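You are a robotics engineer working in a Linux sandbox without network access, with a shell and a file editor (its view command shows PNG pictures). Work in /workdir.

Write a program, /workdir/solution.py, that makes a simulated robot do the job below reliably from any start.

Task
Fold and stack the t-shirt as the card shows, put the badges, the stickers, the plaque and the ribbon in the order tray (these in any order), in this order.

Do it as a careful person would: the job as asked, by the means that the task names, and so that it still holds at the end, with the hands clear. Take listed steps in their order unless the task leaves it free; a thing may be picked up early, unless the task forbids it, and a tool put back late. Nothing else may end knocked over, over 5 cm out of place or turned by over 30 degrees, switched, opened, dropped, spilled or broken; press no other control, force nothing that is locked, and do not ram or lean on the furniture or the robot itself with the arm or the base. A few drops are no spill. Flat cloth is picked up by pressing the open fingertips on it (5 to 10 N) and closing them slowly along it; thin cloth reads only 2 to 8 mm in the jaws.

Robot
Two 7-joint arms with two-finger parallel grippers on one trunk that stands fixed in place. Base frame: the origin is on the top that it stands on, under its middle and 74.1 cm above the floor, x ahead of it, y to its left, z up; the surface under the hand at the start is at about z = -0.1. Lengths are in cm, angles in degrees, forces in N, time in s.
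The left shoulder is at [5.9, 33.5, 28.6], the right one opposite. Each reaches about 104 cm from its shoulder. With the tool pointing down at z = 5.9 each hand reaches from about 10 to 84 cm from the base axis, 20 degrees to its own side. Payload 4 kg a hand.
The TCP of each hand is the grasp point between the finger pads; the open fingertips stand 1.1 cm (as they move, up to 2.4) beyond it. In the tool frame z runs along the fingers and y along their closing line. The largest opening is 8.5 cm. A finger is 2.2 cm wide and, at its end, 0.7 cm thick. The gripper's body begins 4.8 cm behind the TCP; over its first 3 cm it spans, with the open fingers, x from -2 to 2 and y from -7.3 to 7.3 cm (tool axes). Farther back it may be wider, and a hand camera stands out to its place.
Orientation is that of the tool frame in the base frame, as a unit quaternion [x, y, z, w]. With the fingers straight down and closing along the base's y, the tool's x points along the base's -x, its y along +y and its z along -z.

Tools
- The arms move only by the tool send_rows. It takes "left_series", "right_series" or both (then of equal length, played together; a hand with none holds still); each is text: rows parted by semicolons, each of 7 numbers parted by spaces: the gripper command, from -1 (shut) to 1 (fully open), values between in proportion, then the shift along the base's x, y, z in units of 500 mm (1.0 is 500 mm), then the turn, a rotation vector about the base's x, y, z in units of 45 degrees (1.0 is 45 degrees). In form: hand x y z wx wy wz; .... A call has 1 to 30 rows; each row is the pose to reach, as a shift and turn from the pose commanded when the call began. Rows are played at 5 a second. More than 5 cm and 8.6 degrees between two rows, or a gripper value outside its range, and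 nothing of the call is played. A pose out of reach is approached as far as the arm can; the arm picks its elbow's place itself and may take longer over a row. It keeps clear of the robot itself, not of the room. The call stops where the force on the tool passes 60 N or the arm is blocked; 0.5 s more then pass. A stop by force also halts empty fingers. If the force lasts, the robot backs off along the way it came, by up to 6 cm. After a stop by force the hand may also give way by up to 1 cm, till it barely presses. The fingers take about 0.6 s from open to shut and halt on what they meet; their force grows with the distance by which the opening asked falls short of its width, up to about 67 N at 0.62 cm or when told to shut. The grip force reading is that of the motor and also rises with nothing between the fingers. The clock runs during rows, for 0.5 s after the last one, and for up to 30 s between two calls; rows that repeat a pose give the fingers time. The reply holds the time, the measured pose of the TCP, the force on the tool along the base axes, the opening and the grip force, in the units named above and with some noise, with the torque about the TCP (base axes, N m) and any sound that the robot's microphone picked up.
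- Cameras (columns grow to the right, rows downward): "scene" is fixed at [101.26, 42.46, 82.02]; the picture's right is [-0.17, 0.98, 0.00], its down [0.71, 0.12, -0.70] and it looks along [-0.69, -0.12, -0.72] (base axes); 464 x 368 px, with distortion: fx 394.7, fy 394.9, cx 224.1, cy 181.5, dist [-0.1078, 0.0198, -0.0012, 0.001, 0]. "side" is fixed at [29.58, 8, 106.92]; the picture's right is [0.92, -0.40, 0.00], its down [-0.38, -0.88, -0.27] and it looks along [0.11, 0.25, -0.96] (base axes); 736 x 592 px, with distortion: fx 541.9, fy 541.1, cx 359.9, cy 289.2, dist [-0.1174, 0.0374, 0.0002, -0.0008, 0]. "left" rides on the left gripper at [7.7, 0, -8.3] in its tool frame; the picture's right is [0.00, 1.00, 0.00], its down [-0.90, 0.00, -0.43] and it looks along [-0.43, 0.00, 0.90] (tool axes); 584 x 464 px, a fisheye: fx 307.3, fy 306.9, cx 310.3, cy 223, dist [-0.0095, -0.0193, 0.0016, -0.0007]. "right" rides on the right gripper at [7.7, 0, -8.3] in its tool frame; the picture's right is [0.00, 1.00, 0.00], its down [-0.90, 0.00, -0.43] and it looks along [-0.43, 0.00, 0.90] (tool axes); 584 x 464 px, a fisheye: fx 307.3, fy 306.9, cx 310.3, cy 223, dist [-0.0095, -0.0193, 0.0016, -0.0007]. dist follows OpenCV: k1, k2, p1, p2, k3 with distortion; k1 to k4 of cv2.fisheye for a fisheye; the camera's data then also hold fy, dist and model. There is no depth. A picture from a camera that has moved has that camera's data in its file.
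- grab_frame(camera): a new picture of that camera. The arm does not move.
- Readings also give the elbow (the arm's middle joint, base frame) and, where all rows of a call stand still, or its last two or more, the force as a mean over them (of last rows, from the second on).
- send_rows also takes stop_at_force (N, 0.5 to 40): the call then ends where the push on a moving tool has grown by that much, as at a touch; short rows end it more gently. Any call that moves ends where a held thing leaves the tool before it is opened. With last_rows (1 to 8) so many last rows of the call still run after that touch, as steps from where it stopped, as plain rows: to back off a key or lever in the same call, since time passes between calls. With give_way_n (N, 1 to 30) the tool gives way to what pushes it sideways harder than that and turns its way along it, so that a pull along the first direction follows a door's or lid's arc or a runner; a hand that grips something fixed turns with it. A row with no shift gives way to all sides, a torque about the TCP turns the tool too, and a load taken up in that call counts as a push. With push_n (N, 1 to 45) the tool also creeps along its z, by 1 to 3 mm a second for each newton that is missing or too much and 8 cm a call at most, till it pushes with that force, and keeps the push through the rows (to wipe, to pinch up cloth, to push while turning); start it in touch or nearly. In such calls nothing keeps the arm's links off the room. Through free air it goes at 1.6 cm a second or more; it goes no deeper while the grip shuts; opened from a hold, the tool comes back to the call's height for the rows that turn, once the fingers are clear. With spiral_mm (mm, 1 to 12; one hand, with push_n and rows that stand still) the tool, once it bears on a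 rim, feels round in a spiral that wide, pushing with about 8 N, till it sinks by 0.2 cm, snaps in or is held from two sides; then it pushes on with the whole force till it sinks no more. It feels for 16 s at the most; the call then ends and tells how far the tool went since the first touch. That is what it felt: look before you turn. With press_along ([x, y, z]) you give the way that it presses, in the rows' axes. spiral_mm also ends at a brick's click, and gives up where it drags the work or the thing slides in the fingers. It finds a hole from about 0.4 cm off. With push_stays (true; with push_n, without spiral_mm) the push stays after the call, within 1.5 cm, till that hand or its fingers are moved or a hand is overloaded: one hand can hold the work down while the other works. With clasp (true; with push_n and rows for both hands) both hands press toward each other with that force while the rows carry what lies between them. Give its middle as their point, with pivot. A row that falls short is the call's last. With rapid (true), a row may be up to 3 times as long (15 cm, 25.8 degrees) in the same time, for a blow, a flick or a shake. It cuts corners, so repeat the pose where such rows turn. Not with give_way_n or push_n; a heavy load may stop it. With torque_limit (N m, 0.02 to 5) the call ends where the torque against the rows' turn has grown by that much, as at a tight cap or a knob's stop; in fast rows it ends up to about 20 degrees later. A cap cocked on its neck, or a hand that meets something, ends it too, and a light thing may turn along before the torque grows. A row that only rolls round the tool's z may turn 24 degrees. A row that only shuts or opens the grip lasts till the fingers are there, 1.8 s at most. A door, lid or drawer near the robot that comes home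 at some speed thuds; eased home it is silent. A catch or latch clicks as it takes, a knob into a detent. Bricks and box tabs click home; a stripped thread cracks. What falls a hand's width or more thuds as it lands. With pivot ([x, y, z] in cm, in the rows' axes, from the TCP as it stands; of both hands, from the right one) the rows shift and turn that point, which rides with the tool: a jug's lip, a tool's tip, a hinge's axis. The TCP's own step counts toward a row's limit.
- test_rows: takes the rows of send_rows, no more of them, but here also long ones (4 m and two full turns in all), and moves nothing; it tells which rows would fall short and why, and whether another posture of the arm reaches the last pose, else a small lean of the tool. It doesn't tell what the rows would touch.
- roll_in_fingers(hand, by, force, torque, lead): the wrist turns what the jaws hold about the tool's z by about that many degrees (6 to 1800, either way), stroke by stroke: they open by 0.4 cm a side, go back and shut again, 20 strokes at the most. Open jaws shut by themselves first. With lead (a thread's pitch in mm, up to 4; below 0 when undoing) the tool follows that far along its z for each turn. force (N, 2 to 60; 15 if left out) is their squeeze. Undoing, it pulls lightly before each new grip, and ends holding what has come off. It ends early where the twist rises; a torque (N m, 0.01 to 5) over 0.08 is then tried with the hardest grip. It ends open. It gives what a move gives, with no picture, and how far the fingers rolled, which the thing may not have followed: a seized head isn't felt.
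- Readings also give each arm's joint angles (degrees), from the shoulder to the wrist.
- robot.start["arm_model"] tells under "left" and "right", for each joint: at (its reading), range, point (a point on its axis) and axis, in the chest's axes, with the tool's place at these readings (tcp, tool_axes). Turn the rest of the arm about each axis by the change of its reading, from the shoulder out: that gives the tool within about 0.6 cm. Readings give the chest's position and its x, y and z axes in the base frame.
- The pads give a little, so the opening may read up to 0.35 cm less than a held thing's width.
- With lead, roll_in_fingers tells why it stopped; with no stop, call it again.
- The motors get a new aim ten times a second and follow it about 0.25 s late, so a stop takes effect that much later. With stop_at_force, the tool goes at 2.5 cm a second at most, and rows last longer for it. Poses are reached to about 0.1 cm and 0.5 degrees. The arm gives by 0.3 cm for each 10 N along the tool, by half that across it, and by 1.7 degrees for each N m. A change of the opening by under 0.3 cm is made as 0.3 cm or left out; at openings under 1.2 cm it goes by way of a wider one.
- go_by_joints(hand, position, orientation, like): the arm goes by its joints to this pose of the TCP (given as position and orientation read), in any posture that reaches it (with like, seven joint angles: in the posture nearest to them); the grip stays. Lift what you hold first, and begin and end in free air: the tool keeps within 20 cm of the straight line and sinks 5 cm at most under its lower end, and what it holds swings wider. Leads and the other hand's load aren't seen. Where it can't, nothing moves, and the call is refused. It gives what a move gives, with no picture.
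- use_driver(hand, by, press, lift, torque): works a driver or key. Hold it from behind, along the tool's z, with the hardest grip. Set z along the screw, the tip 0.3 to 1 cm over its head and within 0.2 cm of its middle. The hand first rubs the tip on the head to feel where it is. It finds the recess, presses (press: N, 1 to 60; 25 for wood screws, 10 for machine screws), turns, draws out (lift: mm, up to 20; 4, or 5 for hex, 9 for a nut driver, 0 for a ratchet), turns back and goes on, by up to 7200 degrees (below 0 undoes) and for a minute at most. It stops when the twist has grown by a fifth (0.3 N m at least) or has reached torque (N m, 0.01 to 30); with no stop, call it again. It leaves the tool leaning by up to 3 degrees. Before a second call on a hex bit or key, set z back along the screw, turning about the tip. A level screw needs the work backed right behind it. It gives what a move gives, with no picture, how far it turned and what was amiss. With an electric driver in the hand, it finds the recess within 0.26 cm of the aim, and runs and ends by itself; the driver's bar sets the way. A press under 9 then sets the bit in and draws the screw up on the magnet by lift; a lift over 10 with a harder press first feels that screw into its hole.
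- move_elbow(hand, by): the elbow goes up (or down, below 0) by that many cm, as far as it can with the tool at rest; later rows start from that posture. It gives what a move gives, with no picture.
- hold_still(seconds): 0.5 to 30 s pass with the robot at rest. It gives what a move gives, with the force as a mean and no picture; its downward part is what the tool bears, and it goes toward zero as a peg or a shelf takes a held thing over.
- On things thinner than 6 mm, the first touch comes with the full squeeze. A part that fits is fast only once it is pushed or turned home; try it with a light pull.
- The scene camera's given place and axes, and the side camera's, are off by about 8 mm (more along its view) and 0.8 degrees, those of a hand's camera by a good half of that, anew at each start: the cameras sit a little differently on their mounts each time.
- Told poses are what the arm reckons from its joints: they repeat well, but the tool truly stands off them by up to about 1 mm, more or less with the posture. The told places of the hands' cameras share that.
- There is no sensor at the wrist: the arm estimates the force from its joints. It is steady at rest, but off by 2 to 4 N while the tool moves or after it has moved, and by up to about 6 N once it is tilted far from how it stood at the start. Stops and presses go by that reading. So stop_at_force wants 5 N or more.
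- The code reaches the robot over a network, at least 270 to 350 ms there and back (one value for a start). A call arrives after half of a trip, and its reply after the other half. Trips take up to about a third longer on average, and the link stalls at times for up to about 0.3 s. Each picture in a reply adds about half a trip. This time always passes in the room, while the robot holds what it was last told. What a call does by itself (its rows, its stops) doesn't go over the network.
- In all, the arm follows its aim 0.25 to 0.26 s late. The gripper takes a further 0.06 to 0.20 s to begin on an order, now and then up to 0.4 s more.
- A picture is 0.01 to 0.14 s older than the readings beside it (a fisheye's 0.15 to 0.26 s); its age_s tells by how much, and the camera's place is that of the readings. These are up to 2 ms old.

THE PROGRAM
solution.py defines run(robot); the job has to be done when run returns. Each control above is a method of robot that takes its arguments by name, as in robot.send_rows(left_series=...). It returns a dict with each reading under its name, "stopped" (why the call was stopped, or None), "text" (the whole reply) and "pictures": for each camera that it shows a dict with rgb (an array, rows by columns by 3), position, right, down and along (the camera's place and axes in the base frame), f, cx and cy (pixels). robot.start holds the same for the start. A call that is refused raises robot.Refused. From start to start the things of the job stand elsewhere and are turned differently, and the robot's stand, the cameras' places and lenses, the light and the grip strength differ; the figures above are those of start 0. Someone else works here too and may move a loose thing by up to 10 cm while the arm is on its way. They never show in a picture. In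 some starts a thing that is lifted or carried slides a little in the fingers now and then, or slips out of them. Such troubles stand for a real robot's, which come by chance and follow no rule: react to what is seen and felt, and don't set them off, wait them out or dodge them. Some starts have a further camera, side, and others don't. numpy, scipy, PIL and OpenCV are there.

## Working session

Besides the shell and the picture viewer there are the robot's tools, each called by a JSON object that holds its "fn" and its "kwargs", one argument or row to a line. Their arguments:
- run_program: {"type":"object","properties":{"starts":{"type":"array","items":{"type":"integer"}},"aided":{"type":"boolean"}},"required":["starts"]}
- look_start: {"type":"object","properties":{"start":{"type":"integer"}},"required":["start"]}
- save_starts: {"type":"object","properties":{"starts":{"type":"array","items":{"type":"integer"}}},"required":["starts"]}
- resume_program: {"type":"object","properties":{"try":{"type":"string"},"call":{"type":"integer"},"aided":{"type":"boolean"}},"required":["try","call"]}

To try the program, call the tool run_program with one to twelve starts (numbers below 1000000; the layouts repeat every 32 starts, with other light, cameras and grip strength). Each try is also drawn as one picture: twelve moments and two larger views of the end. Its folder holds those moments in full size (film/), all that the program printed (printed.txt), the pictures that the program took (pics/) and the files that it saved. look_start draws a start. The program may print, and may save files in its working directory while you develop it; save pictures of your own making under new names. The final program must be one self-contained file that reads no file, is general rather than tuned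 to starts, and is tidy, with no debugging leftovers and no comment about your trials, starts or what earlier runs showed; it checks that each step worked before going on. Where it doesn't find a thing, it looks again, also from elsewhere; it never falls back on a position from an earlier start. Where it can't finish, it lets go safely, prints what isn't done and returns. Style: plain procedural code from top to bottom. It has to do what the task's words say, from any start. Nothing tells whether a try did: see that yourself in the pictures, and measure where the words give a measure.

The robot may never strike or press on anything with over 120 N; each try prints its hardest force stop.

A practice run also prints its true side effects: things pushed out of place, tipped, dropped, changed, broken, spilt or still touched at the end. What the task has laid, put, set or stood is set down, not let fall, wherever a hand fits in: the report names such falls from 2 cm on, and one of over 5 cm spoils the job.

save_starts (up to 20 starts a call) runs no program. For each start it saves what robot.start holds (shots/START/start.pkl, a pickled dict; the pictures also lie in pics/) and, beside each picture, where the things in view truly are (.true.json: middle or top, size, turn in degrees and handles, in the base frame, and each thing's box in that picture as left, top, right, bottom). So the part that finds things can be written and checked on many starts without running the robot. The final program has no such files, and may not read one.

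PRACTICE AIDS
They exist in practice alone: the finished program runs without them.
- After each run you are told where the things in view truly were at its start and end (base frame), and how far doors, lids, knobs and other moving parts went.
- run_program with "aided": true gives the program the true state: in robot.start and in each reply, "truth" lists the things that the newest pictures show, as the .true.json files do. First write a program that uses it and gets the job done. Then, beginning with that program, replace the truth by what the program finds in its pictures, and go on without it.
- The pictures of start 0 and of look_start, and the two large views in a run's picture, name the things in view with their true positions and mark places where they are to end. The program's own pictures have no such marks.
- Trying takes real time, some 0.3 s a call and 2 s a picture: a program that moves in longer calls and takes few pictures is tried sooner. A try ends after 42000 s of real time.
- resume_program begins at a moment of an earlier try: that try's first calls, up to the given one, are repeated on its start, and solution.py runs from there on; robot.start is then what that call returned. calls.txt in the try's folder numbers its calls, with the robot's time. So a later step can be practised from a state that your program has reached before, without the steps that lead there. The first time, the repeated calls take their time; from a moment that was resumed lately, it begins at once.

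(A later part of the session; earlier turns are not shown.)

```bash
cd /workdir/dev; ls; cat mk.sh; wc -l p*.py dbg.py; cat p4.py
```

```text
a.png
b.png
c.png
cam.py
dbg.py
dr.py
dry.py
e10.py
e11.py
e12.py
e13.py
e14.py
e15.py
e16.py
e17.py
e18.py
e19.py
e20.py
e21.py
e22.py
e23.py
e24.py
e8.py
e9.py
ed.py
ev.py
ev2.sh
fake.py
h1.py
h1.sh
km.py
kv.py
mk.sh
montage.py
o.png
off.py
old
p1.py
p1_021.py
p2.py
p3.py
p4.py
p4_021.py
p4_023.py
p5.py
p6.py
qm.py
qs.py
res.py
st.py
sv.sh
t1.py
t10.py
t10.sh
t11.py
t12.py
t13.py
t14.py
t15.py
t16.py
t17.py
t18.py
t19.py
t2.py
t20.py
t21.py
t22.py
t23.py
t24.py
t25.py
t3.py
t30.py
t31.py
t32.py
t33.py
t34.py
t35.py
t36.py
t37.py
t38.py
t39.py
t4.py
t40.py
t41.py
t42.py
t43.py
t44.py
t45.py
t46.py
t47.py
t48.py
t49.py
t5.py
t50.py
t51.py
t52.py
t53.py
t54.py
t55.py
t56.py
t57.py
t58.py
t59.py
t6.py
t60.py
t61.py
t62.py
t63.py
t7.py
t8.py
t9.py
truth.py
v1.py
v24
v26
v27
view.py
x.py
#!/bin/bash
cd /workdir/dev; cat "$@" > ../solution.py; python3 -m py_compile ../solution.py
   437 p1.py
   415 p1_021.py
   112 p2.py
   215 p3.py
   462 p4.py
   292 p4_021.py
   375 p4_023.py
   147 p5.py
    28 p6.py
    80 dbg.py
  2563 total


# ---------------------------------------------------------------- strokes with the cloth

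# How cloth is pinched: the opening, how far the hand tips outward as it shuts, how deep it presses, and the opening that lets go.
THIN, SLEEVE, THICK = (3.4, 0, 0.13, 2), (4.0, 0, 0.13, 2), (7.9, 18, 0.25, 3.5)
# Where the folded shirt is held: so far in from its shoulders and so far to either side of its middle.
GRIP_DEPTH, GRIP_ASIDE = 4.5, 6.6


def pinch_stations(spot, inward, pinch):
    """The inner finger is set on the spot and stays there, while the outer one scoops the cloth up against it.
    On many layers the hand tips outward as it shuts, so that the outer finger stays on the table."""
    outer, closing = spot - (pinch[0] - 1.5) * inward, heading(inward)
    return [station(on_table(spot - 2 * inward, HOVER + 1), closing, twist=25, tilt=25)] + [
        station(tip, closing, -inward * pinch[1] * share, twist=12, tilt=8 if pinch is THICK else 15, level=True)
        for tip, share in ((outer, 0.37), (spot, 1))]


def laying_tracks(spots, inwards, drawn_in, ends, way, descent, lean, pinch=THIN):
    """Both hands pinch the cloth at spots, lift it (moving by drawn_in) till it hangs free, carry it over and lay it
    down along way, so that they finish at ends. The descent lists how far before and above the ends they pass."""
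    spots, ends = on_table(np.array(spots)), np.array(ends)
    turn = wrap(heading(ends[1] - ends[0]) - heading(spots[1] - spots[0]))
    descent = [ends.mean(0) - way * back + UP * height for back, height in descent + [(-1, HOVER + 1)]]
    lifted = (spots.mean(0) + drawn_in) * [1, 1, 0] + descent[0] * UP
    over = (lifted + descent[0]) / 2 + 1.5 * UP
    over[0] = max(over[0], 30 * min(np.linalg.norm(descent[0] - lifted) / 40, 1))
    path = [(spots.mean(0) + (lifted - spots.mean(0)) * [0.3, 0.3, 0.45], 0, 0, 0), (lifted, 0.15, 1, 0), (over, 0.6, 1, 0)]
    path += [(middle, 1, 1, share) for middle, share in zip(descent, (0, 0, 0.5, 1, 1, 1, 0.7))]
    tracks = []
    for spot, end, inward in zip(spots, ends, inwards):
        tracks.append(pinch_stations(spot, inward, pinch))
        first, last = spot - spots.mean(0), end - ends.mean(0)
        for middle, turned, spread, share in path:
            span = np.linalg.norm(first) + spread * (np.linalg.norm(last) - np.linalg.norm(first))
            tip = middle + span * toward(heading(first) + turned * turn)
            tracks[-1].append(station(tip, heading(inward) + turned * turn, way * lean * share, 50 - 25 * share, 50 - 20 * share))
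    return tracks


def folding_track(spot, end, rise, last_height, inward=None, pinch=THIN):
    """A hand pinches the cloth at spot and takes it over to end in an arc."""
    way = (end - spot) * [1, 1, 0]
    inward = unit(way) if inward is None else inward
    arc = [spot + way * along + UP * (last_height + np.linalg.norm(way) * rise * up)
           for along, up in ((0.12, 0.55), (0.4, 1), (0.72, 0.8), (0.95, 0.25), (1, 0))]
    arc += [arc[-1] + 3 * unit(way) + 1.5 * UP, on_table(end + 3 * unit(way), HOVER + 1)]
    return pinch_stations(spot, inward, pinch) + [station(tip, heading(inward), twist=22, tilt=25) for tip in arc]


def shake_out_tracks(tips, hem, forwards):
    """The sleeves stick out of the heap on both sides. The shirt hangs a little askew from them."""
    across = unit((tips[1] - tips[0]) * [1, 1, 0])
    ends = hem + np.array([(22.7, 16.4), (28.4, -19.2)]) @ [forwards, right_of(forwards)]
    descent = [(29.5, 34), (29, 27.5), (14, 13), (1, 2), (0, 0.8), (-3, 2.3)]
    return laying_tracks([tips[0] + 4.2 * across, tips[1] - 3.9 * across], [across, -across], 0 * UP, ends,
                         right_of(unit(ends[1] - ends[0])), descent, 0, SLEEVE)


def hem_lift_tracks(corners, inward, hem, forwards, length):
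    """The first corner is to become the right one."""
    across = unit(corners[1] - corners[0])
    inward = unit(inward - across * (inward @ across))
    spots = [corners[0] + 2 * inward + 1.5 * across, corners[1] + 2 * inward - 1.5 * across]
    ends = [hem + 1.7 * forwards + right_of(forwards) * sign * (np.linalg.norm(spots[1] - spots[0]) - 1) for sign in (0.5, -0.5)]
    descent = [(length - 0.5, length + 2.5), (length - 1, length - 4), (0.45 * length, 0.42 * length), (1, 2), (0, 0.8), (-3, 2.3)]
    return laying_tracks(spots, [inward] * 2, 18 * inward, ends, -forwards, descent, 15)


def side_fold_tracks(sleeve, corner, hem, forwards, width, above_corner):
    outward = right_of(forwards) * np.sign((corner - hem) @ right_of(forwards))
    spots = [sleeve - 2.8 * outward, corner - 2 * outward + above_corner * forwards]
    return [folding_track(spot, spot - 2 * outward * ((spot - hem) @ outward - crease), 0.36, 0.7)
            for spot, crease in zip(spots, (width / 2 - 0.2, width / 2 - 0.5))]


def hem_fold_tracks(corners, collar, forwards):
    """The first corner is the right one."""
    side = right_of(forwards)
    spots = [corner + 2.2 * forwards - 2 * sign * side for corner, sign in zip(corners, (1, -1))]
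    return [folding_track(spot, collar - 4.7 * forwards + side * sign * ((spots[0] - spots[1]) @ side + 0.3), 0.42, 1.3)
            for spot, sign in zip(spots, (0.5, -0.5))]


def stacking_tracks(fold, forwards, to_shoulders, pile, short=0):
    """Takes the packet by both shoulders and lays it on the pile the other way up, with its fold so much short of the pile's."""
    hang, drag = to_shoulders - GRIP_DEPTH, 0.5 if short else 3
    spots = [fold + hang * forwards + GRIP_ASIDE * sign * right_of(forwards) for sign in (1, -1)]
    middle = pile["fold"] + UP * pile["height"] + (hang + short) * pile["forwards"]
    ends = [middle - GRIP_ASIDE * sign * right_of(pile["forwards"]) for sign in (1, -1)]
    descent = [(hang + drag, hang + 4.5), (hang + drag - 0.5, hang - 2), (0.38 * hang, 0.58 * hang), (1, 2.8), (0, 1.6), (-6.5, 1.9)]
    return laying_tracks(spots, [-forwards] * 2, -0.7 * hang * forwards, ends, pile["forwards"], descent, 50, THICK)


def easiest(choices, finely=True):
    """Plans the first of several choices (a dict of tracks), and further ones only while the stroke is hard."""
    best = {"effort": np.inf}
    for rank, (choice, tracks) in enumerate(choices.items()):
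        drawback = 4 * np.sqrt(rank)
        if drawback + 3 < best["effort"]:
            stroke = plan(tracks, finely=finely)
            best = min(best, dict(stroke, choice=choice, effort=stroke["cost"] + drawback), key=lambda s: s["effort"])
    return best


def seated(pose, opening, by=0 * UP):
    """A step of a way at which the lower fingertip is at the pose's height. Fingers draw back as they open."""
    lowest = abs(pose[2, 0]) + abs(pose[2, 1]) * (opening / 2 + 0.5) - 0.024 * max(opening - 1.3, 0) ** 2
    return shifted(pose, by + UP * lowest), opening


def holding(hand):
    return now["reply"][hand + "_width"] > 0.06


def layers_left_behind(robot, outward):
    """Whether both hands, having raised an edge of the shirt and drawn it inward, see some of it still lying there."""
    middle = np.mean([now["pose"][hand][:3, 3] for hand in HANDS], 0)
    grid = grid_about(on_table(middle, 1), outward, 14, 0.2)
    beyond = ((grid - middle) @ outward > 3.3) & (distance_from(things["shirt"], grid) < 1)
    return all(shares([dict(snap(robot, hand), clear=1)], grid, [GREEN])[0][0][beyond].sum() > 60 for hand in HANDS)


def carry_cloth(robot, stroke, pinch, pace):
    """Runs a stroke. Returns False, with the cloth put back where it lay, if the hands have not got hold of all its layers."""
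    opening, _, press, loose = pinch
    move(robot, {hand: [(now["pose"][hand], THIN[0])] for hand in stroke["poses"]})
    get_ready(robot, stroke)
    down, first, raised, last, cleared, end = stroke["marks"][[1, 2, 3, -3, -2, -1]]
    scoop, lift, give_up, carry, release = {}, {}, {}, {}, {}
    for hand, poses in stroke["poses"].items():
        outward = unit(poses[down, :3, 3] - poses[first, :3, 3])
        sideways = poses[first, :3, 1] * np.sign(poses[first, :3, 1] @ outward) * [1, 1, 0]
        closing = [(opening, 5), (opening, 1.3), (opening, -0.05)] + [(width, -press) for width in np.linspace(opening, 1.3, round(0.85 * opening))]
        untipped = pose_from(poses[down, :3, :3], poses[first, :3, 3])
        scoop[hand] = [(pose, opening) for pose in poses[1:down // 2 + 1]]
        for width, height in closing + [(0, 0.05 - press), (0, -0.05), (0, 0), (0, 1.2)]:
            pose = part_way(poses[first], untipped, np.interp(width, [1.3, opening], [0, 1]))
            scoop[hand].append(seated(pose, width, UP * height + sideways * width / 2))
        lift[hand] = [seated(pose, 0) for pose in poses[first + 1:raised + 1]]
        give_up[hand] = [seated(poses[first], width, outward * along + UP * up)
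                         for width, along, up in ((0, 0, 1.2), (loose, 0.1, 1.2), (loose, 1, 1.3), (loose, 2.5, 2.7))]
        give_up[hand] += [(poses[down // 2], loose), (poses[0], loose)]
        carry[hand] = [seated(pose, 0) for pose in poses[raised + 1:last + 1]]
        away = unit((poses[cleared] - poses[last])[:3, 3] * [1, 1, 0])
        release[hand] = [seated(poses[last], loose, away * along + UP * up) for along, up in ((0.1, 0), (0.5, 0), (1, 0.1))]
        release[hand] += [seated(pose, loose) for pose in poses[last + 1:]]
    move_past(robot, scoop)
    if all(map(holding, scoop)):
        move(robot, lift, pace)
        if all(map(holding, scoop)) and not (pinch is THICK and len(scoop) == 2 and layers_left_behind(robot, outward)):
            move_past(robot, carry, pace)
            move(robot, release, [1.5] * (3 + cleared - last) + [4.5] * (end - cleared))
            return True
        move(robot, {hand: way[::-1] for hand, way in lift.items()}, pace)
    move_past(robot, give_up, 2)
    return False


# ---------------------------------------------------------------- the shirt

LEAST_PRINT = 200


def print_on(views, outline, height):
    """The points within an outline of cloth that show the print."""
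    grid = grid_about(on_table(outline.mean(0), height), toward(0), 30, 0.2)
    (green,), seen = shares(views, grid, [GREEN])
    return grid[seen & (distance_from(outline, grid) < -1.5) & (green < 0.3)]


def print_on_pile(views, height):
    """The middles of the sun and of the lettering under it that are printed on the pile's top shirt."""
    grid = grid_about(on_table(things["pile"].mean(0), height), toward(0), 18, 0.15)
    (share,), _ = shares(views, grid, [SUNNY])
    sun = max(patches((share > 0.5) & (distance_from(things["pile"], grid) < -2), grid), key=area_of, default=None)
    if sun is not None and area_of(sun) > 8:
        printed = print_on(views, things["pile"], height)
        lettering = printed[np.abs(distance_from(sun, printed) - 3.1) < 2.4]
        if len(lettering):
            return np.array([box_of(sun)[0], on_table(lettering.mean(0))])
    raise Trouble("no print is to be seen on the pile")

def measure_pile(robot):
    """The lettering lies toward the fold, away from the collar."""
    sun, lettering = print_on_pile(look_at(robot, "pile", 25), 3.7)
    middle, along, _, _ = box_of(things["pile"])
    forwards = max((along, -along, right_of(along), -right_of(along)), key=lambda way: way @ (middle - lettering))
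    length, width = np.ptp(things["pile"] @ forwards), np.ptp(things["pile"] @ right_of(forwards))
    pile = {"fold": middle - forwards * length / 2, "forwards": forwards, "length": length, "width": width, "height": 3.7,
            "print": np.array([sun, lettering]), "outline": things["pile"]}
    descents = {short: [track[-7:] for track in stacking_tracks(middle, forwards, length - 1, pile, short)] for short in (0, 3, 5, 7, 9)}
    pile["short"] = easiest(descents)["choice"]
    return pile


def best_place(edge, pinched, strokes_at):
    """Finds the middle of the hem and the direction of the collar for which the shirt lies on bare table and the strokes
    are easy. Its right edge and the spots that will be pinched there are given along and across from the hem's middle."""
    cells = grid_about(on_table(35 * toward(0)), toward(0), 80, 1)
    leeway = leeway_on_table(cells)
    middles = cells[(leeway > 12) & (cells[..., 0] > 10)]
    levels = np.linspace(0, edge[-1][0], 25)
    cloth = np.array([(level, share * np.interp(level, *edge.T)) for level in levels for share in np.linspace(-1, 1, 5 if level else 15)])
    options = []
    for forwards in toward(heading(room["back"]) + np.arange(0, 360, 10)):
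        hems = middles - levels.mean() * forwards

        def lack(points, wanted):
            covered = hems[:, None] + points @ [forwards, right_of(forwards)] - cells[0, 0]
            return np.maximum(wanted - ndimage.map_coordinates(leeway, [covered[..., 0], -covered[..., 1]], order=1, cval=-9), 0)

        crowded = 0.3 * lack(cloth, 4).max(1) ** 3
        guess = crowded + 0.12 * (lack(np.r_[pinched, np.multiply(pinched, [1, -1])], 10) ** 2).sum(1)
        guess += np.linalg.norm(middles - 38 * toward(0), axis=1) / 10
        for _ in range(3):
            k = np.argmin(guess)
            options.append((guess[k], crowded[k], hems[k], forwards))
            guess[np.linalg.norm(hems - hems[k], axis=1) < 3] = np.inf
    best = (80, None, None)
    for _, crowded, hem, forwards in sorted(options, key=lambda option: option[0])[:60]:
        strokes = list(strokes_at(hem, forwards))
        costs = np.zeros(len(strokes))
        for finely, k in itertools.product((False, True), range(len(strokes))):
            if crowded + costs.sum() < best[0] - 1:
                costs[k] = easiest(strokes[k], finely)["effort"]
        if crowded + costs.sum() < best[0] - 1:
            best = (crowded + costs.sum(), hem, forwards)
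    if best[1] is None:
        raise Trouble("there is no room to lay out the shirt")
    return best[1:]


def hem_corners_at(hem, forwards, width):
    return hem + np.outer([0.5, -0.5], right_of(forwards) * width)


def strip_at(hem, forwards, start, end, width):
    return np.array([corner + forwards * along for corner in hem_corners_at(hem, forwards, width) for along in np.linspace(start, end, 9)])


def free_pulls(outline, forwards, distances):
    """Those of the distances by which cloth can be pulled along its length and still lie on bare table."""
    return [0] + [by for by in distances if leeway_on_table(outline + by * forwards).min() > 1.5]


def side_fold_choices(sleeve, corner, hem, forwards, width):
    return {above: side_fold_tracks(sleeve, corner, hem, forwards, width, above) for above in (1.6, 4, 7)}


def hem_fold_choices(corners, collar, forwards):
    hem = np.mean(corners, 0)
    strip = strip_at(hem, forwards, 0, (collar - hem) @ forwards, np.linalg.norm(corners[0] - corners[1]))
    return {by: hem_fold_tracks(corners + by * forwards, collar + by * forwards, forwards) for by in free_pulls(strip, forwards, (5, -5, 10, -10))}


def stacking_choices(fold, forwards, to_shoulders, pile):
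    packet = strip_at(fold, forwards, 0, to_shoulders, pile["width"])
    return {by: stacking_tracks(fold + by * forwards, forwards, to_shoulders, pile, pile["short"]) for by in free_pulls(packet, forwards, (-8, -16))}


def folding_place(pile, lying=None):
    length, width = 2 * pile["length"], pile["width"]

    def strokes_at(hem, forwards):
        corners = hem_corners_at(hem, forwards, 1.7 * width)
        yield {0: hem_lift_tracks(*(lying or (corners, forwards)), hem, forwards, length)}
        for corner in corners:
            yield side_fold_choices(hem + 1.45 * (corner - hem) + 0.7 * length * forwards, corner, hem, forwards, width)
        yield stacking_choices(hem + forwards * length / 2, forwards, length / 2 - 1, pile)
        yield hem_fold_choices(hem_corners_at(hem, forwards, width), hem + length * forwards, forwards)

    edge = np.array([(0, 0.87), (0.58, 0.87), (0.66, 1.18), (0.85, 1.05), (1, 0.3)]) * [length, width]
    return best_place(edge, [(1, 0.82 * width), (0.7 * length, 1.1 * width)], strokes_at)


def shaking_place(tips, hem, forwards, pile):
    length, width = 2 * pile["length"], pile["width"]

    def strokes_at(at, way):
        yield {0: hem_lift_tracks(hem_corners_at(at, way, 1.7 * width), way, hem, forwards, length)}
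        yield {0: shake_out_tracks(tips, at, way)}

    return best_place(np.array([(0, 0.87), (0.5, 0.87), (0.66, 1.1)]) * [length, width], [(1, 0.82 * width)], strokes_at)


def sleeve_tips(heap):
    apart = np.linalg.norm(heap[:, None] - heap, axis=-1)
    return sorted(heap[list(np.unravel_index(apart.argmax(), apart.shape))], key=lambda tip: tip @ right_of(room["back"]))


def extreme(outline, way):
    """Where an outline reaches farthest in a direction."""
    reach = outline @ unit(way)
    return on_table(outline[reach > reach.max() - 0.25].mean(0))


def edge_point(through, way):
    """Where a line through a point leaves the shirt."""
    offsets = things["shirt"] - through
    aside = np.abs(offsets @ right_of(way))
    return on_table(through + way * (offsets[aside < aside.min() + 0.5] @ way).max())


def hem_corners(forwards):
    return np.array([extreme(things["shirt"], sign * right_of(forwards) - forwards) for sign in (1, -1)])


def body_axis(outline, forwards, start, end):
    """A point on the middle line between the side edges, level with the outline's near end, and that line's direction."""
    along, across = outline @ forwards, outline @ right_of(forwards)
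    levels = along.min() + np.linspace(start, end, 12)
    middles = [(band.min() + band.max()) / 2 for band in (across[np.abs(along - level) < 0.5] for level in levels)]
    line = np.polyfit(levels, middles, 1)
    point = on_table(along.min() * forwards + np.polyval(line, along.min()) * right_of(forwards))
    return point, unit(forwards + line[0] * right_of(forwards))


def work_cloth(robot, plan_stroke, pinch, pace):
    """Plans a stroke for the shirt as it lies and runs it. Where a hand gets no hold, looks and tries again farther in."""
    for farther_in in (0.6, 1.2, 0):
        if carry_cloth(robot, plan_stroke(), pinch, pace):
            return
        look_at(robot, "shirt", 36)
        middle, lengthwise, length, width = box_of(things["shirt"])
        axes = np.array([lengthwise, right_of(lengthwise)])
        things["shirt"] = things["shirt"] - 2 * farther_in * ((things["shirt"] - middle) @ axes.T / [length, width]) @ axes
    raise Trouble("the fingers get no hold of the shirt")


def pull(robot, shift):
    """Pulls the folded shirt over the table by the middle of its leading edge."""
    way = unit(shift)

    def plan_stroke():
        spot = edge_point(box_of(things["shirt"])[0], way) - 2.2 * way
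        return plan([folding_track(spot, spot + shift, 0, 0.9, -way)])

    work_cloth(robot, plan_stroke, THIN, 2)
    things["shirt"] = things["shirt"] + shift


def hem_is_spread(forwards, pile):
    right, left = hem_corners(forwards)
    return 1.4 < (right - left) @ right_of(forwards) / pile["width"] < 1.9


def shake_out(robot, hem, forwards, pile):
    """Lifts the heap by its sleeves, so that it falls open, and lays it down with the hem spread out."""
    for _ in range(3):
        work_cloth(robot, lambda: plan(shake_out_tracks(sleeve_tips(things["shirt"]), hem, forwards)), SLEEVE, 4)
        things["shirt"] = strip_at(hem, forwards, 0, 1.5 * pile["length"], 2.4 * pile["width"])
        look_at(robot, "shirt", 38)
        if hem_is_spread(forwards, pile):
            return
    raise Trouble("the shirt does not fall open")


def lay_out(robot, pile):
    """Shakes the heap out and then lays the shirt flat by its hem, face down. Returns the direction of its collar."""
    length, width = 2 * pile["length"], pile["width"]
    hem, forwards = folding_place(pile)
    at, way = shaking_place(sleeve_tips(things["shirt"]), hem, forwards, pile)
    shake_out(robot, at, way, pile)
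    if plan(hem_lift_tracks(hem_corners(way), way, hem, forwards, length))["cost"] > 12:
        hem, forwards = folding_place(pile, (hem_corners(way), way))
    for lying in (way, forwards, forwards):
        work_cloth(robot, lambda: plan(hem_lift_tracks(hem_corners(lying), lying, hem, forwards, length)), THIN, 3.8)
        things["shirt"] = strip_at(hem, forwards, 0, length, 2.3 * width)
        face_down = len(print_on(look_at(robot, "shirt", 42), strip_at(hem, forwards, 5, length - 5, width), 0.4)) < LEAST_PRINT
        if face_down and hem_is_spread(forwards, pile) and np.ptp(things["shirt"] @ forwards) > 0.95 * length:
            return forwards
    raise Trouble("the shirt does not lie flat and face down")


def fold_sides(robot, forwards, pile):
    """Folds both sides in, with their sleeves. Returns the direction of the strip that is left."""
    hem, forwards = body_axis(things["shirt"], forwards, 4, 20)
    collar = np.array([extreme(things["shirt"], forwards + slope * right_of(forwards)) for slope in (0.2, -0.2)])
    if 7 < np.linalg.norm(collar[0] - collar[1]) < 13:
        forwards = unit(collar.mean(0) - hem)
    for k, outward in enumerate((right_of(forwards), -right_of(forwards))):
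        def plan_stroke():
            upper = things["shirt"][(things["shirt"] - hem) @ forwards > pile["length"]]
            return easiest(side_fold_choices(extreme(upper, outward), hem_corners(forwards)[k], hem, forwards, pile["width"]))

        work_cloth(robot, plan_stroke, THIN, 3)
        look_at(robot, "shirt", 38)
        if ((things["shirt"] - hem) @ outward).max() > pile["width"] / 2 + 4:
            raise Trouble("a side of the shirt has not stayed folded in")
    return body_axis(things["shirt"], forwards, 3, 2 * pile["length"] - 6)[1]


def fold_hem(robot, forwards, pile):
    def choices():
        hem = edge_point(body_axis(things["shirt"], forwards, 5, 2 * pile["length"] - 6)[0], -forwards)
        corners = []
        for outward in (right_of(forwards), -right_of(forwards)):
            side = edge_point(hem + 3.5 * forwards, outward)
            corners.append(side - forwards * np.clip((side - edge_point(side - 2.5 * outward, -forwards)) @ forwards, 2, 3.8))
        return hem_fold_choices(np.array(corners), hem + forwards * ((things["shirt"] - hem) @ forwards).max(), forwards)

    by = easiest(choices())["choice"]
    if by:
        pull(robot, by * forwards)
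        look_at(robot, "shirt", 38)
    work_cloth(robot, lambda: plan(choices()[0]), THIN, 3)
    things["shirt"] = strip_at(box_of(things["shirt"])[0], forwards, 0, pile["length"], pile["width"])
    look_at(robot, "shirt", 25, FOUR_SIDES, 0.9)
    if abs(np.ptp(things["shirt"] @ forwards) - pile["length"]) > 5:
        raise Trouble("the hem has not stayed at the collar")


def stack(robot, forwards, pile):
    def choices():
        fold, along = body_axis(things["shirt"], forwards, 3, 17)
        to_shoulders = min((edge_point(point, along) - fold) @ along for point in hem_corners_at(fold, along, 2 * GRIP_ASIDE + 2))
        return stacking_choices(fold, along, max(to_shoulders, np.ptp(things["shirt"] @ along) - 3), pile)

    by = easiest(choices())["choice"]
    if by:
        pull(robot, by * forwards)
        look_at(robot, "shirt", 25, FOUR_SIDES, 0.9)
    work_cloth(robot, lambda: plan(choices()[0]), THICK, 3)


def look_at_stack(robot, pile):
    """Returns how far the top shirt's fold lies off the pile's: lengthwise by the sun, sideways by the lettering."""
    views = look_at(robot, "pile", 27, FOUR_SIDES, pile["height"] + 1.1)
    axes = np.array([pile["forwards"], right_of(pile["forwards"])])
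    return ((print_on_pile(views, pile["height"] + 3) - pile["print"]) * axes).sum(1) @ axes

def draw_back(robot, pile, off):
    """Draws the stacked shirt back by its fold. The hand goes farther than the shirt has to, since the cloth gives."""
    forwards = pile["forwards"]
    grip = pile["fold"] + UP * (pile["height"] + 1) + 3.5 * forwards
    carry_cloth(robot, plan([folding_track(grip + off, grip - 1.7 * forwards, 0.1, 1, forwards, THICK)]), THICK, 2)


def smooth_stack(robot, pile):
    """Pats the stacked shirt down and strokes its shoulders flat, with shut fingers whose tips trail."""
    forwards, length = pile["forwards"], pile["length"]
    pats = [(along, aside, up) for aside in (-6.3, -2.1, 2.1, 6.3) for along in (3.3, 8, 12.7) for up in (6, PAT, 6)]
    strokes = [(length + along, aside, up) for aside in (6.3, -6.5) for along, up in ((-6.5, 6), (-6.5, SMOOTH), (1, SMOOTH), (2.5, 9.5))]
    tips = pile["fold"] + UP * pile["height"] + np.array([(3.3, -6.3, 9.5)] + pats + strokes) @ [forwards, right_of(forwards), UP]
    stroke = plan([[station(tip, heading(forwards), 10 * forwards, 30, 10) for tip in tips]], finely=False)
    get_ready(robot, stroke)
    (hand, poses), = stroke["poses"].items()
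    move(robot, {hand: [(poses[0], 0)] * 4 + [seated(pose, 0) for pose in poses[1:]]}, 2)

def neaten(robot, pile):
    """Draws the stacked shirt back if it overhangs and smooths it. Returns whether it ends face up and within the pile's edges."""
    off = look_at_stack(robot, pile)
    for _ in range(2):
        if off @ pile["forwards"] > 1.5:
            draw_back(robot, pile, off)
        smooth_stack(robot, pile)
        off = look_at_stack(robot, pile)
        if off @ pile["forwards"] < 2:
            break
    return np.linalg.norm(off) < 2.5 and distance_from(pile["outline"], things["pile"]).max() < 2.5
```

```bash
cd /workdir/dev; cat dbg.py; cat res.py; cat e23.py; cat p6.py; cat ed.py
```

```text
import re, os, sys, time, builtins, pickle, traceback
NUM = int(re.findall(r'start(\d+)', os.getcwd())[-1]) if 'start' in os.getcwd() else 0
LOG = open('log.txt', 'w'); T0 = time.time(); KEPT = []
np.set_printoptions(precision=1, suppress=True, linewidth=170)
def print(*a, **k):
    if str(a[0]).startswith(('Stopped', 'Trying')): show('TROUBLE ' + str(a[1])); builtins.print(' < '.join(f.name for f in traceback.extract_tb(a[1].__traceback__)[::-1]), file=LOG)
    builtins.print(*a, file=LOG, flush=True, **k)
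def show(tag=''):
    r = now['reply']
    print(f"[{time.time()-T0:.0f}s t={r['time']}] {tag}", *[f"{h[0]}: {measured_pose(h)[:3, 3]} Fz{r[h+'_ft_force'][2]} w{r[h+'_width']} g{r[h+'_gripper_force']}" for h in HANDS], (r.get('stopped') or '')[:70])
    if tag.startswith('TROUBLE'): print(*[now['joints'][h] for h in HANDS], re.findall(r'\(row.*?\)', r['text'])[:2])
def hook(after):
    name = after.__name__[1:]; f = globals()[name]
    def wrapped(*a, **k):
        r = f(*a, **k)
        try: after(r, sys._getframe(1).f_code.co_name, sys._getframe(1).f_locals, *a, **k)
        except Exception: print('HOOK', traceback.format_exc()[-300:])
        return r
    globals()[name] = wrapped
def state(): return dict(things=dict(things), room=dict(room), mounts=dict(mounts), time=now['reply']['time'], pose=dict(now['pose']), looks=dict(looks), opening=dict(now['opening']))
def keep(tag, views, at, way, **more):
    out = things.get({'end': 'pile', 'tray': 'tray'}.get(tag, 'shirt'))
    m = at + 22 * way; m[2] = room['table'] + {'end': 4.5, 'tray': 2.5}.get(tag, .5); g = grid_about(m, way, 28, .14)
    im = np.zeros(g.shape, 'uint8')
    for v in views[::-1]:
        px = pixels_of(v, g).astype('f'); ok = cv2.remap(v['clear'], px, None, 0) > 0
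        im[ok] = cv2.remap(v['rgb'], px, None, 1)[ok]
    im = im[::-1, :, ::-1].copy()
    for p in out[::4]: cv2.circle(im, (int(((p - m) @ right_of(way) + 28) / .14), int((28 - (p - m) @ way) / .14)), 0, (255, 255, 255), -1)
    cv2.imwrite(f'k{len(KEPT):02d}_{tag}.png', im)
    KEPT.append(dict(tag=tag, views=[{k: x for k, x in v.items() if k not in ('hsv', 'grey')} for v in views], at=at, way=way, **state(), **more))
    pickle.dump(KEPT, open('kept.pkl', 'wb'))
    show(f'{tag} {np.array(box_of(out)[2:])}')
    for t in views[-1]['truth']:
        if t['name'] == 'green t-shirt': print('    truth', {k: v for k, v in t.items() if k not in ('name', 'box')})
def snap(robot, hand):
    r = robot.grab_frame(camera=hand); LAST[hand] = r['pictures'][hand]['rgb']
    return dict(view_of(r['pictures'][hand], hand), rgb=r['pictures'][hand]['rgb'], truth=r.get('truth', []))
LAST = {}
@hook
def _look_at(views, caller, L, robot, name, *a):
    if name == 'shirt':
        way = L.get('forwards', room['back']); tag = {'shake_out': 'lay1', 'lay_out': 'lay2', 'fold_sides': 'side', 'fold_hem': 'hem' if len(a) > 1 else 'pull', 'stack': 'pull'}.get(caller, 'again')
        keep(tag, views, L['hem'] if 'hem' in L else box_of(things['shirt'])[0] - 22 * way, way, pile=L.get('pile'))
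    if caller == 'look_at_stack': f = L['pile']['forwards']; keep('end', views, L['pile']['fold'] - 11 * f, f, pile=L['pile'])
    if name == 'tray' and all(map(in_tray, ITEMS)): keep('tray', views, box_of(things['tray'])[0] - 22 * room['back'], room['back'])
@hook
def _move(r, caller, L, robot, ways, *a, **k):
    if caller == 'move_past': L = sys._getframe(3).f_locals
    if 'scoop' in L:
        if ways is L['scoop']:
            s = L['stroke']; print('stroke cost %.1f' % s['cost'], s.get('choice', ''), *[np.degrees(np.arccos(-s['poses'][h][s['marks'], 2, 2])).round() for h in s['poses']]); show('pinched')
        if ways is L['carry']: show('carried')
        if ways is L['give_up']: show('TROUBLE gave up')
    if caller == 'grip_gently': h = L['hand']; print('   grip %.2f' % L['opening'], now['reply'][h + '_width'], now['reply'][h + '_gripper_force'])
    if caller in ('lower', 'feel_table') and k: show(caller)
@hook
def _layers_left_behind(r, caller, L, *a):
    for h in HANDS: cv2.imwrite(f'{h[0]}_lift{len(KEPT)}.png', LAST[h][..., ::-1])
    show(f'lifted, left behind: {r}')
@hook
def _best_place(r, *a): print('place', r[0], ((heading(r[1]) - heading(room['back'])) % 360).round(), '%.0fs' % (time.time() - T0))
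@hook
def _measure_pile(r, *a): print('pile', r['fold'], r['short'], *((r['print'] - r['fold']) @ np.array([r['forwards'], right_of(r['forwards'])]).T))
@hook
def _look_at_stack(r, c, L, robot, p): print('   off', r @ np.array([p['forwards'], right_of(p['forwards'])]).T)
@hook
def _item_stroke(s, caller, L, name, placed): print(name, *s['poses'], 'cost %.1f' % s['cost'], box_of(things[name])[0], np.array(box_of(things[name])[2:] + (s['size'], s['opening'])))
_go = go
def go(robot, hand, joints, splits=2):
    t, q = now['reply']['time'], now['joints'][hand]
    _go(robot, hand, joints, splits)
    e = np.abs(now['joints'][hand] - joints).max()
    if e > 6 or splits < 2: print('     go', hand, splits, 'by %.0f in %.1f s, off %.1f' % (np.abs(joints - q).max(), now['reply']['time'] - t, e))
PAT, SMOOTH = 0.8, 1.6
run2 = run
def run(robot):
    try: run2(robot)
    except Trouble as e: print('Stopped', e)
    except Exception: print(traceback.format_exc())
def restore(robot, run, tag, n=0):
    K = [k for k in pickle.load(open(f'/workdir/data/{run}_start{NUM}/kept.pkl', 'rb')) if k['tag'] == tag][n]
    read_arms(robot.start if 'arm_model' in robot.start else pickle.load(open(f'/workdir/shots/{NUM % 32}/start.pkl', 'rb')))
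    things.update(K['things']); room.update(K['room']); mounts.update(K['mounts']); looks.update(K['looks']); now['opening'].update(K['opening']); now['pose'].update(K['pose'])
    take_in(robot.start, {})
    return K
SHOTS = []
def shot(robot, tag=''):
    r = robot.grab_frame(camera='scene'); p = r['pictures']['scene']; d = on_table(things['pile'].mean(0), 9) - p['position']
    u, v = (int(p['f'] * (d @ p[a]) / (d @ p['along']) + p[c]) for a, c in (('right', 'cx'), ('down', 'cy')))
    cv2.imwrite(f'q{len(SHOTS):02d}{tag}.png', cv2.resize(cv2.getRectSubPix(p['rgb'][..., ::-1].copy(), (130, 130), (u, v)), (260, 260), interpolation=cv2.INTER_CUBIC)); SHOTS.append(0)
    for t in r.get('truth', []):
        if t['name'] == 'green t-shirt': print(tag, 'top %.1f' % (t['top_z'] - room['table']), t['neck'])
def run2(robot):
    pile = restore(robot, '031', 'end')['pile']
    look_at_stack(robot, pile); smooth_stack(robot, pile); look_at_stack(robot, pile)


# ---------------------------------------------------------------- the job

def run(robot):
    read_arms(robot.start)
    take_in(robot.start, {})
    to_do = ["folding the t-shirt", "stacking it neatly", "filling the order tray"]
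    try:
        survey(robot)
        feel_table(robot)
        keep_off(ITEMS + ("tray", "pile"))
        pile = measure_pile(robot)
        forwards = lay_out(robot, pile)
        forwards = fold_sides(robot, forwards, pile)
        fold_hem(robot, forwards, pile)
        to_do.remove("folding the t-shirt")
        stack(robot, forwards, pile)
        if neaten(robot, pile):
            to_do.remove("stacking it neatly")
        keep_off(())
        fill_tray(robot)
        to_do.remove("filling the order tray")
    except (Trouble, robot.Refused) as trouble:
        print("Stopped:", trouble)
        with contextlib.suppress(Trouble, robot.Refused):
            free_hands(robot)
    print("Not done: " + ", ".join(to_do) if to_do else "The t-shirt is on its pile and the four things are in the order tray.")
import re
def sub(f,a,b):
    s=open(f).read(); assert a in s,(f,a); open(f,'w').write(s.replace(a,b))
def fn(f,name,new):
    s=open(f).read(); m=re.search(r'^def %s\(.*?(?=^\n\n|\Z)'%name,s,re.S|re.M); open(f,'w').write(s[:m.start()]+new.lstrip('\n')+s[m.end()+(0 if new else 2):])
```

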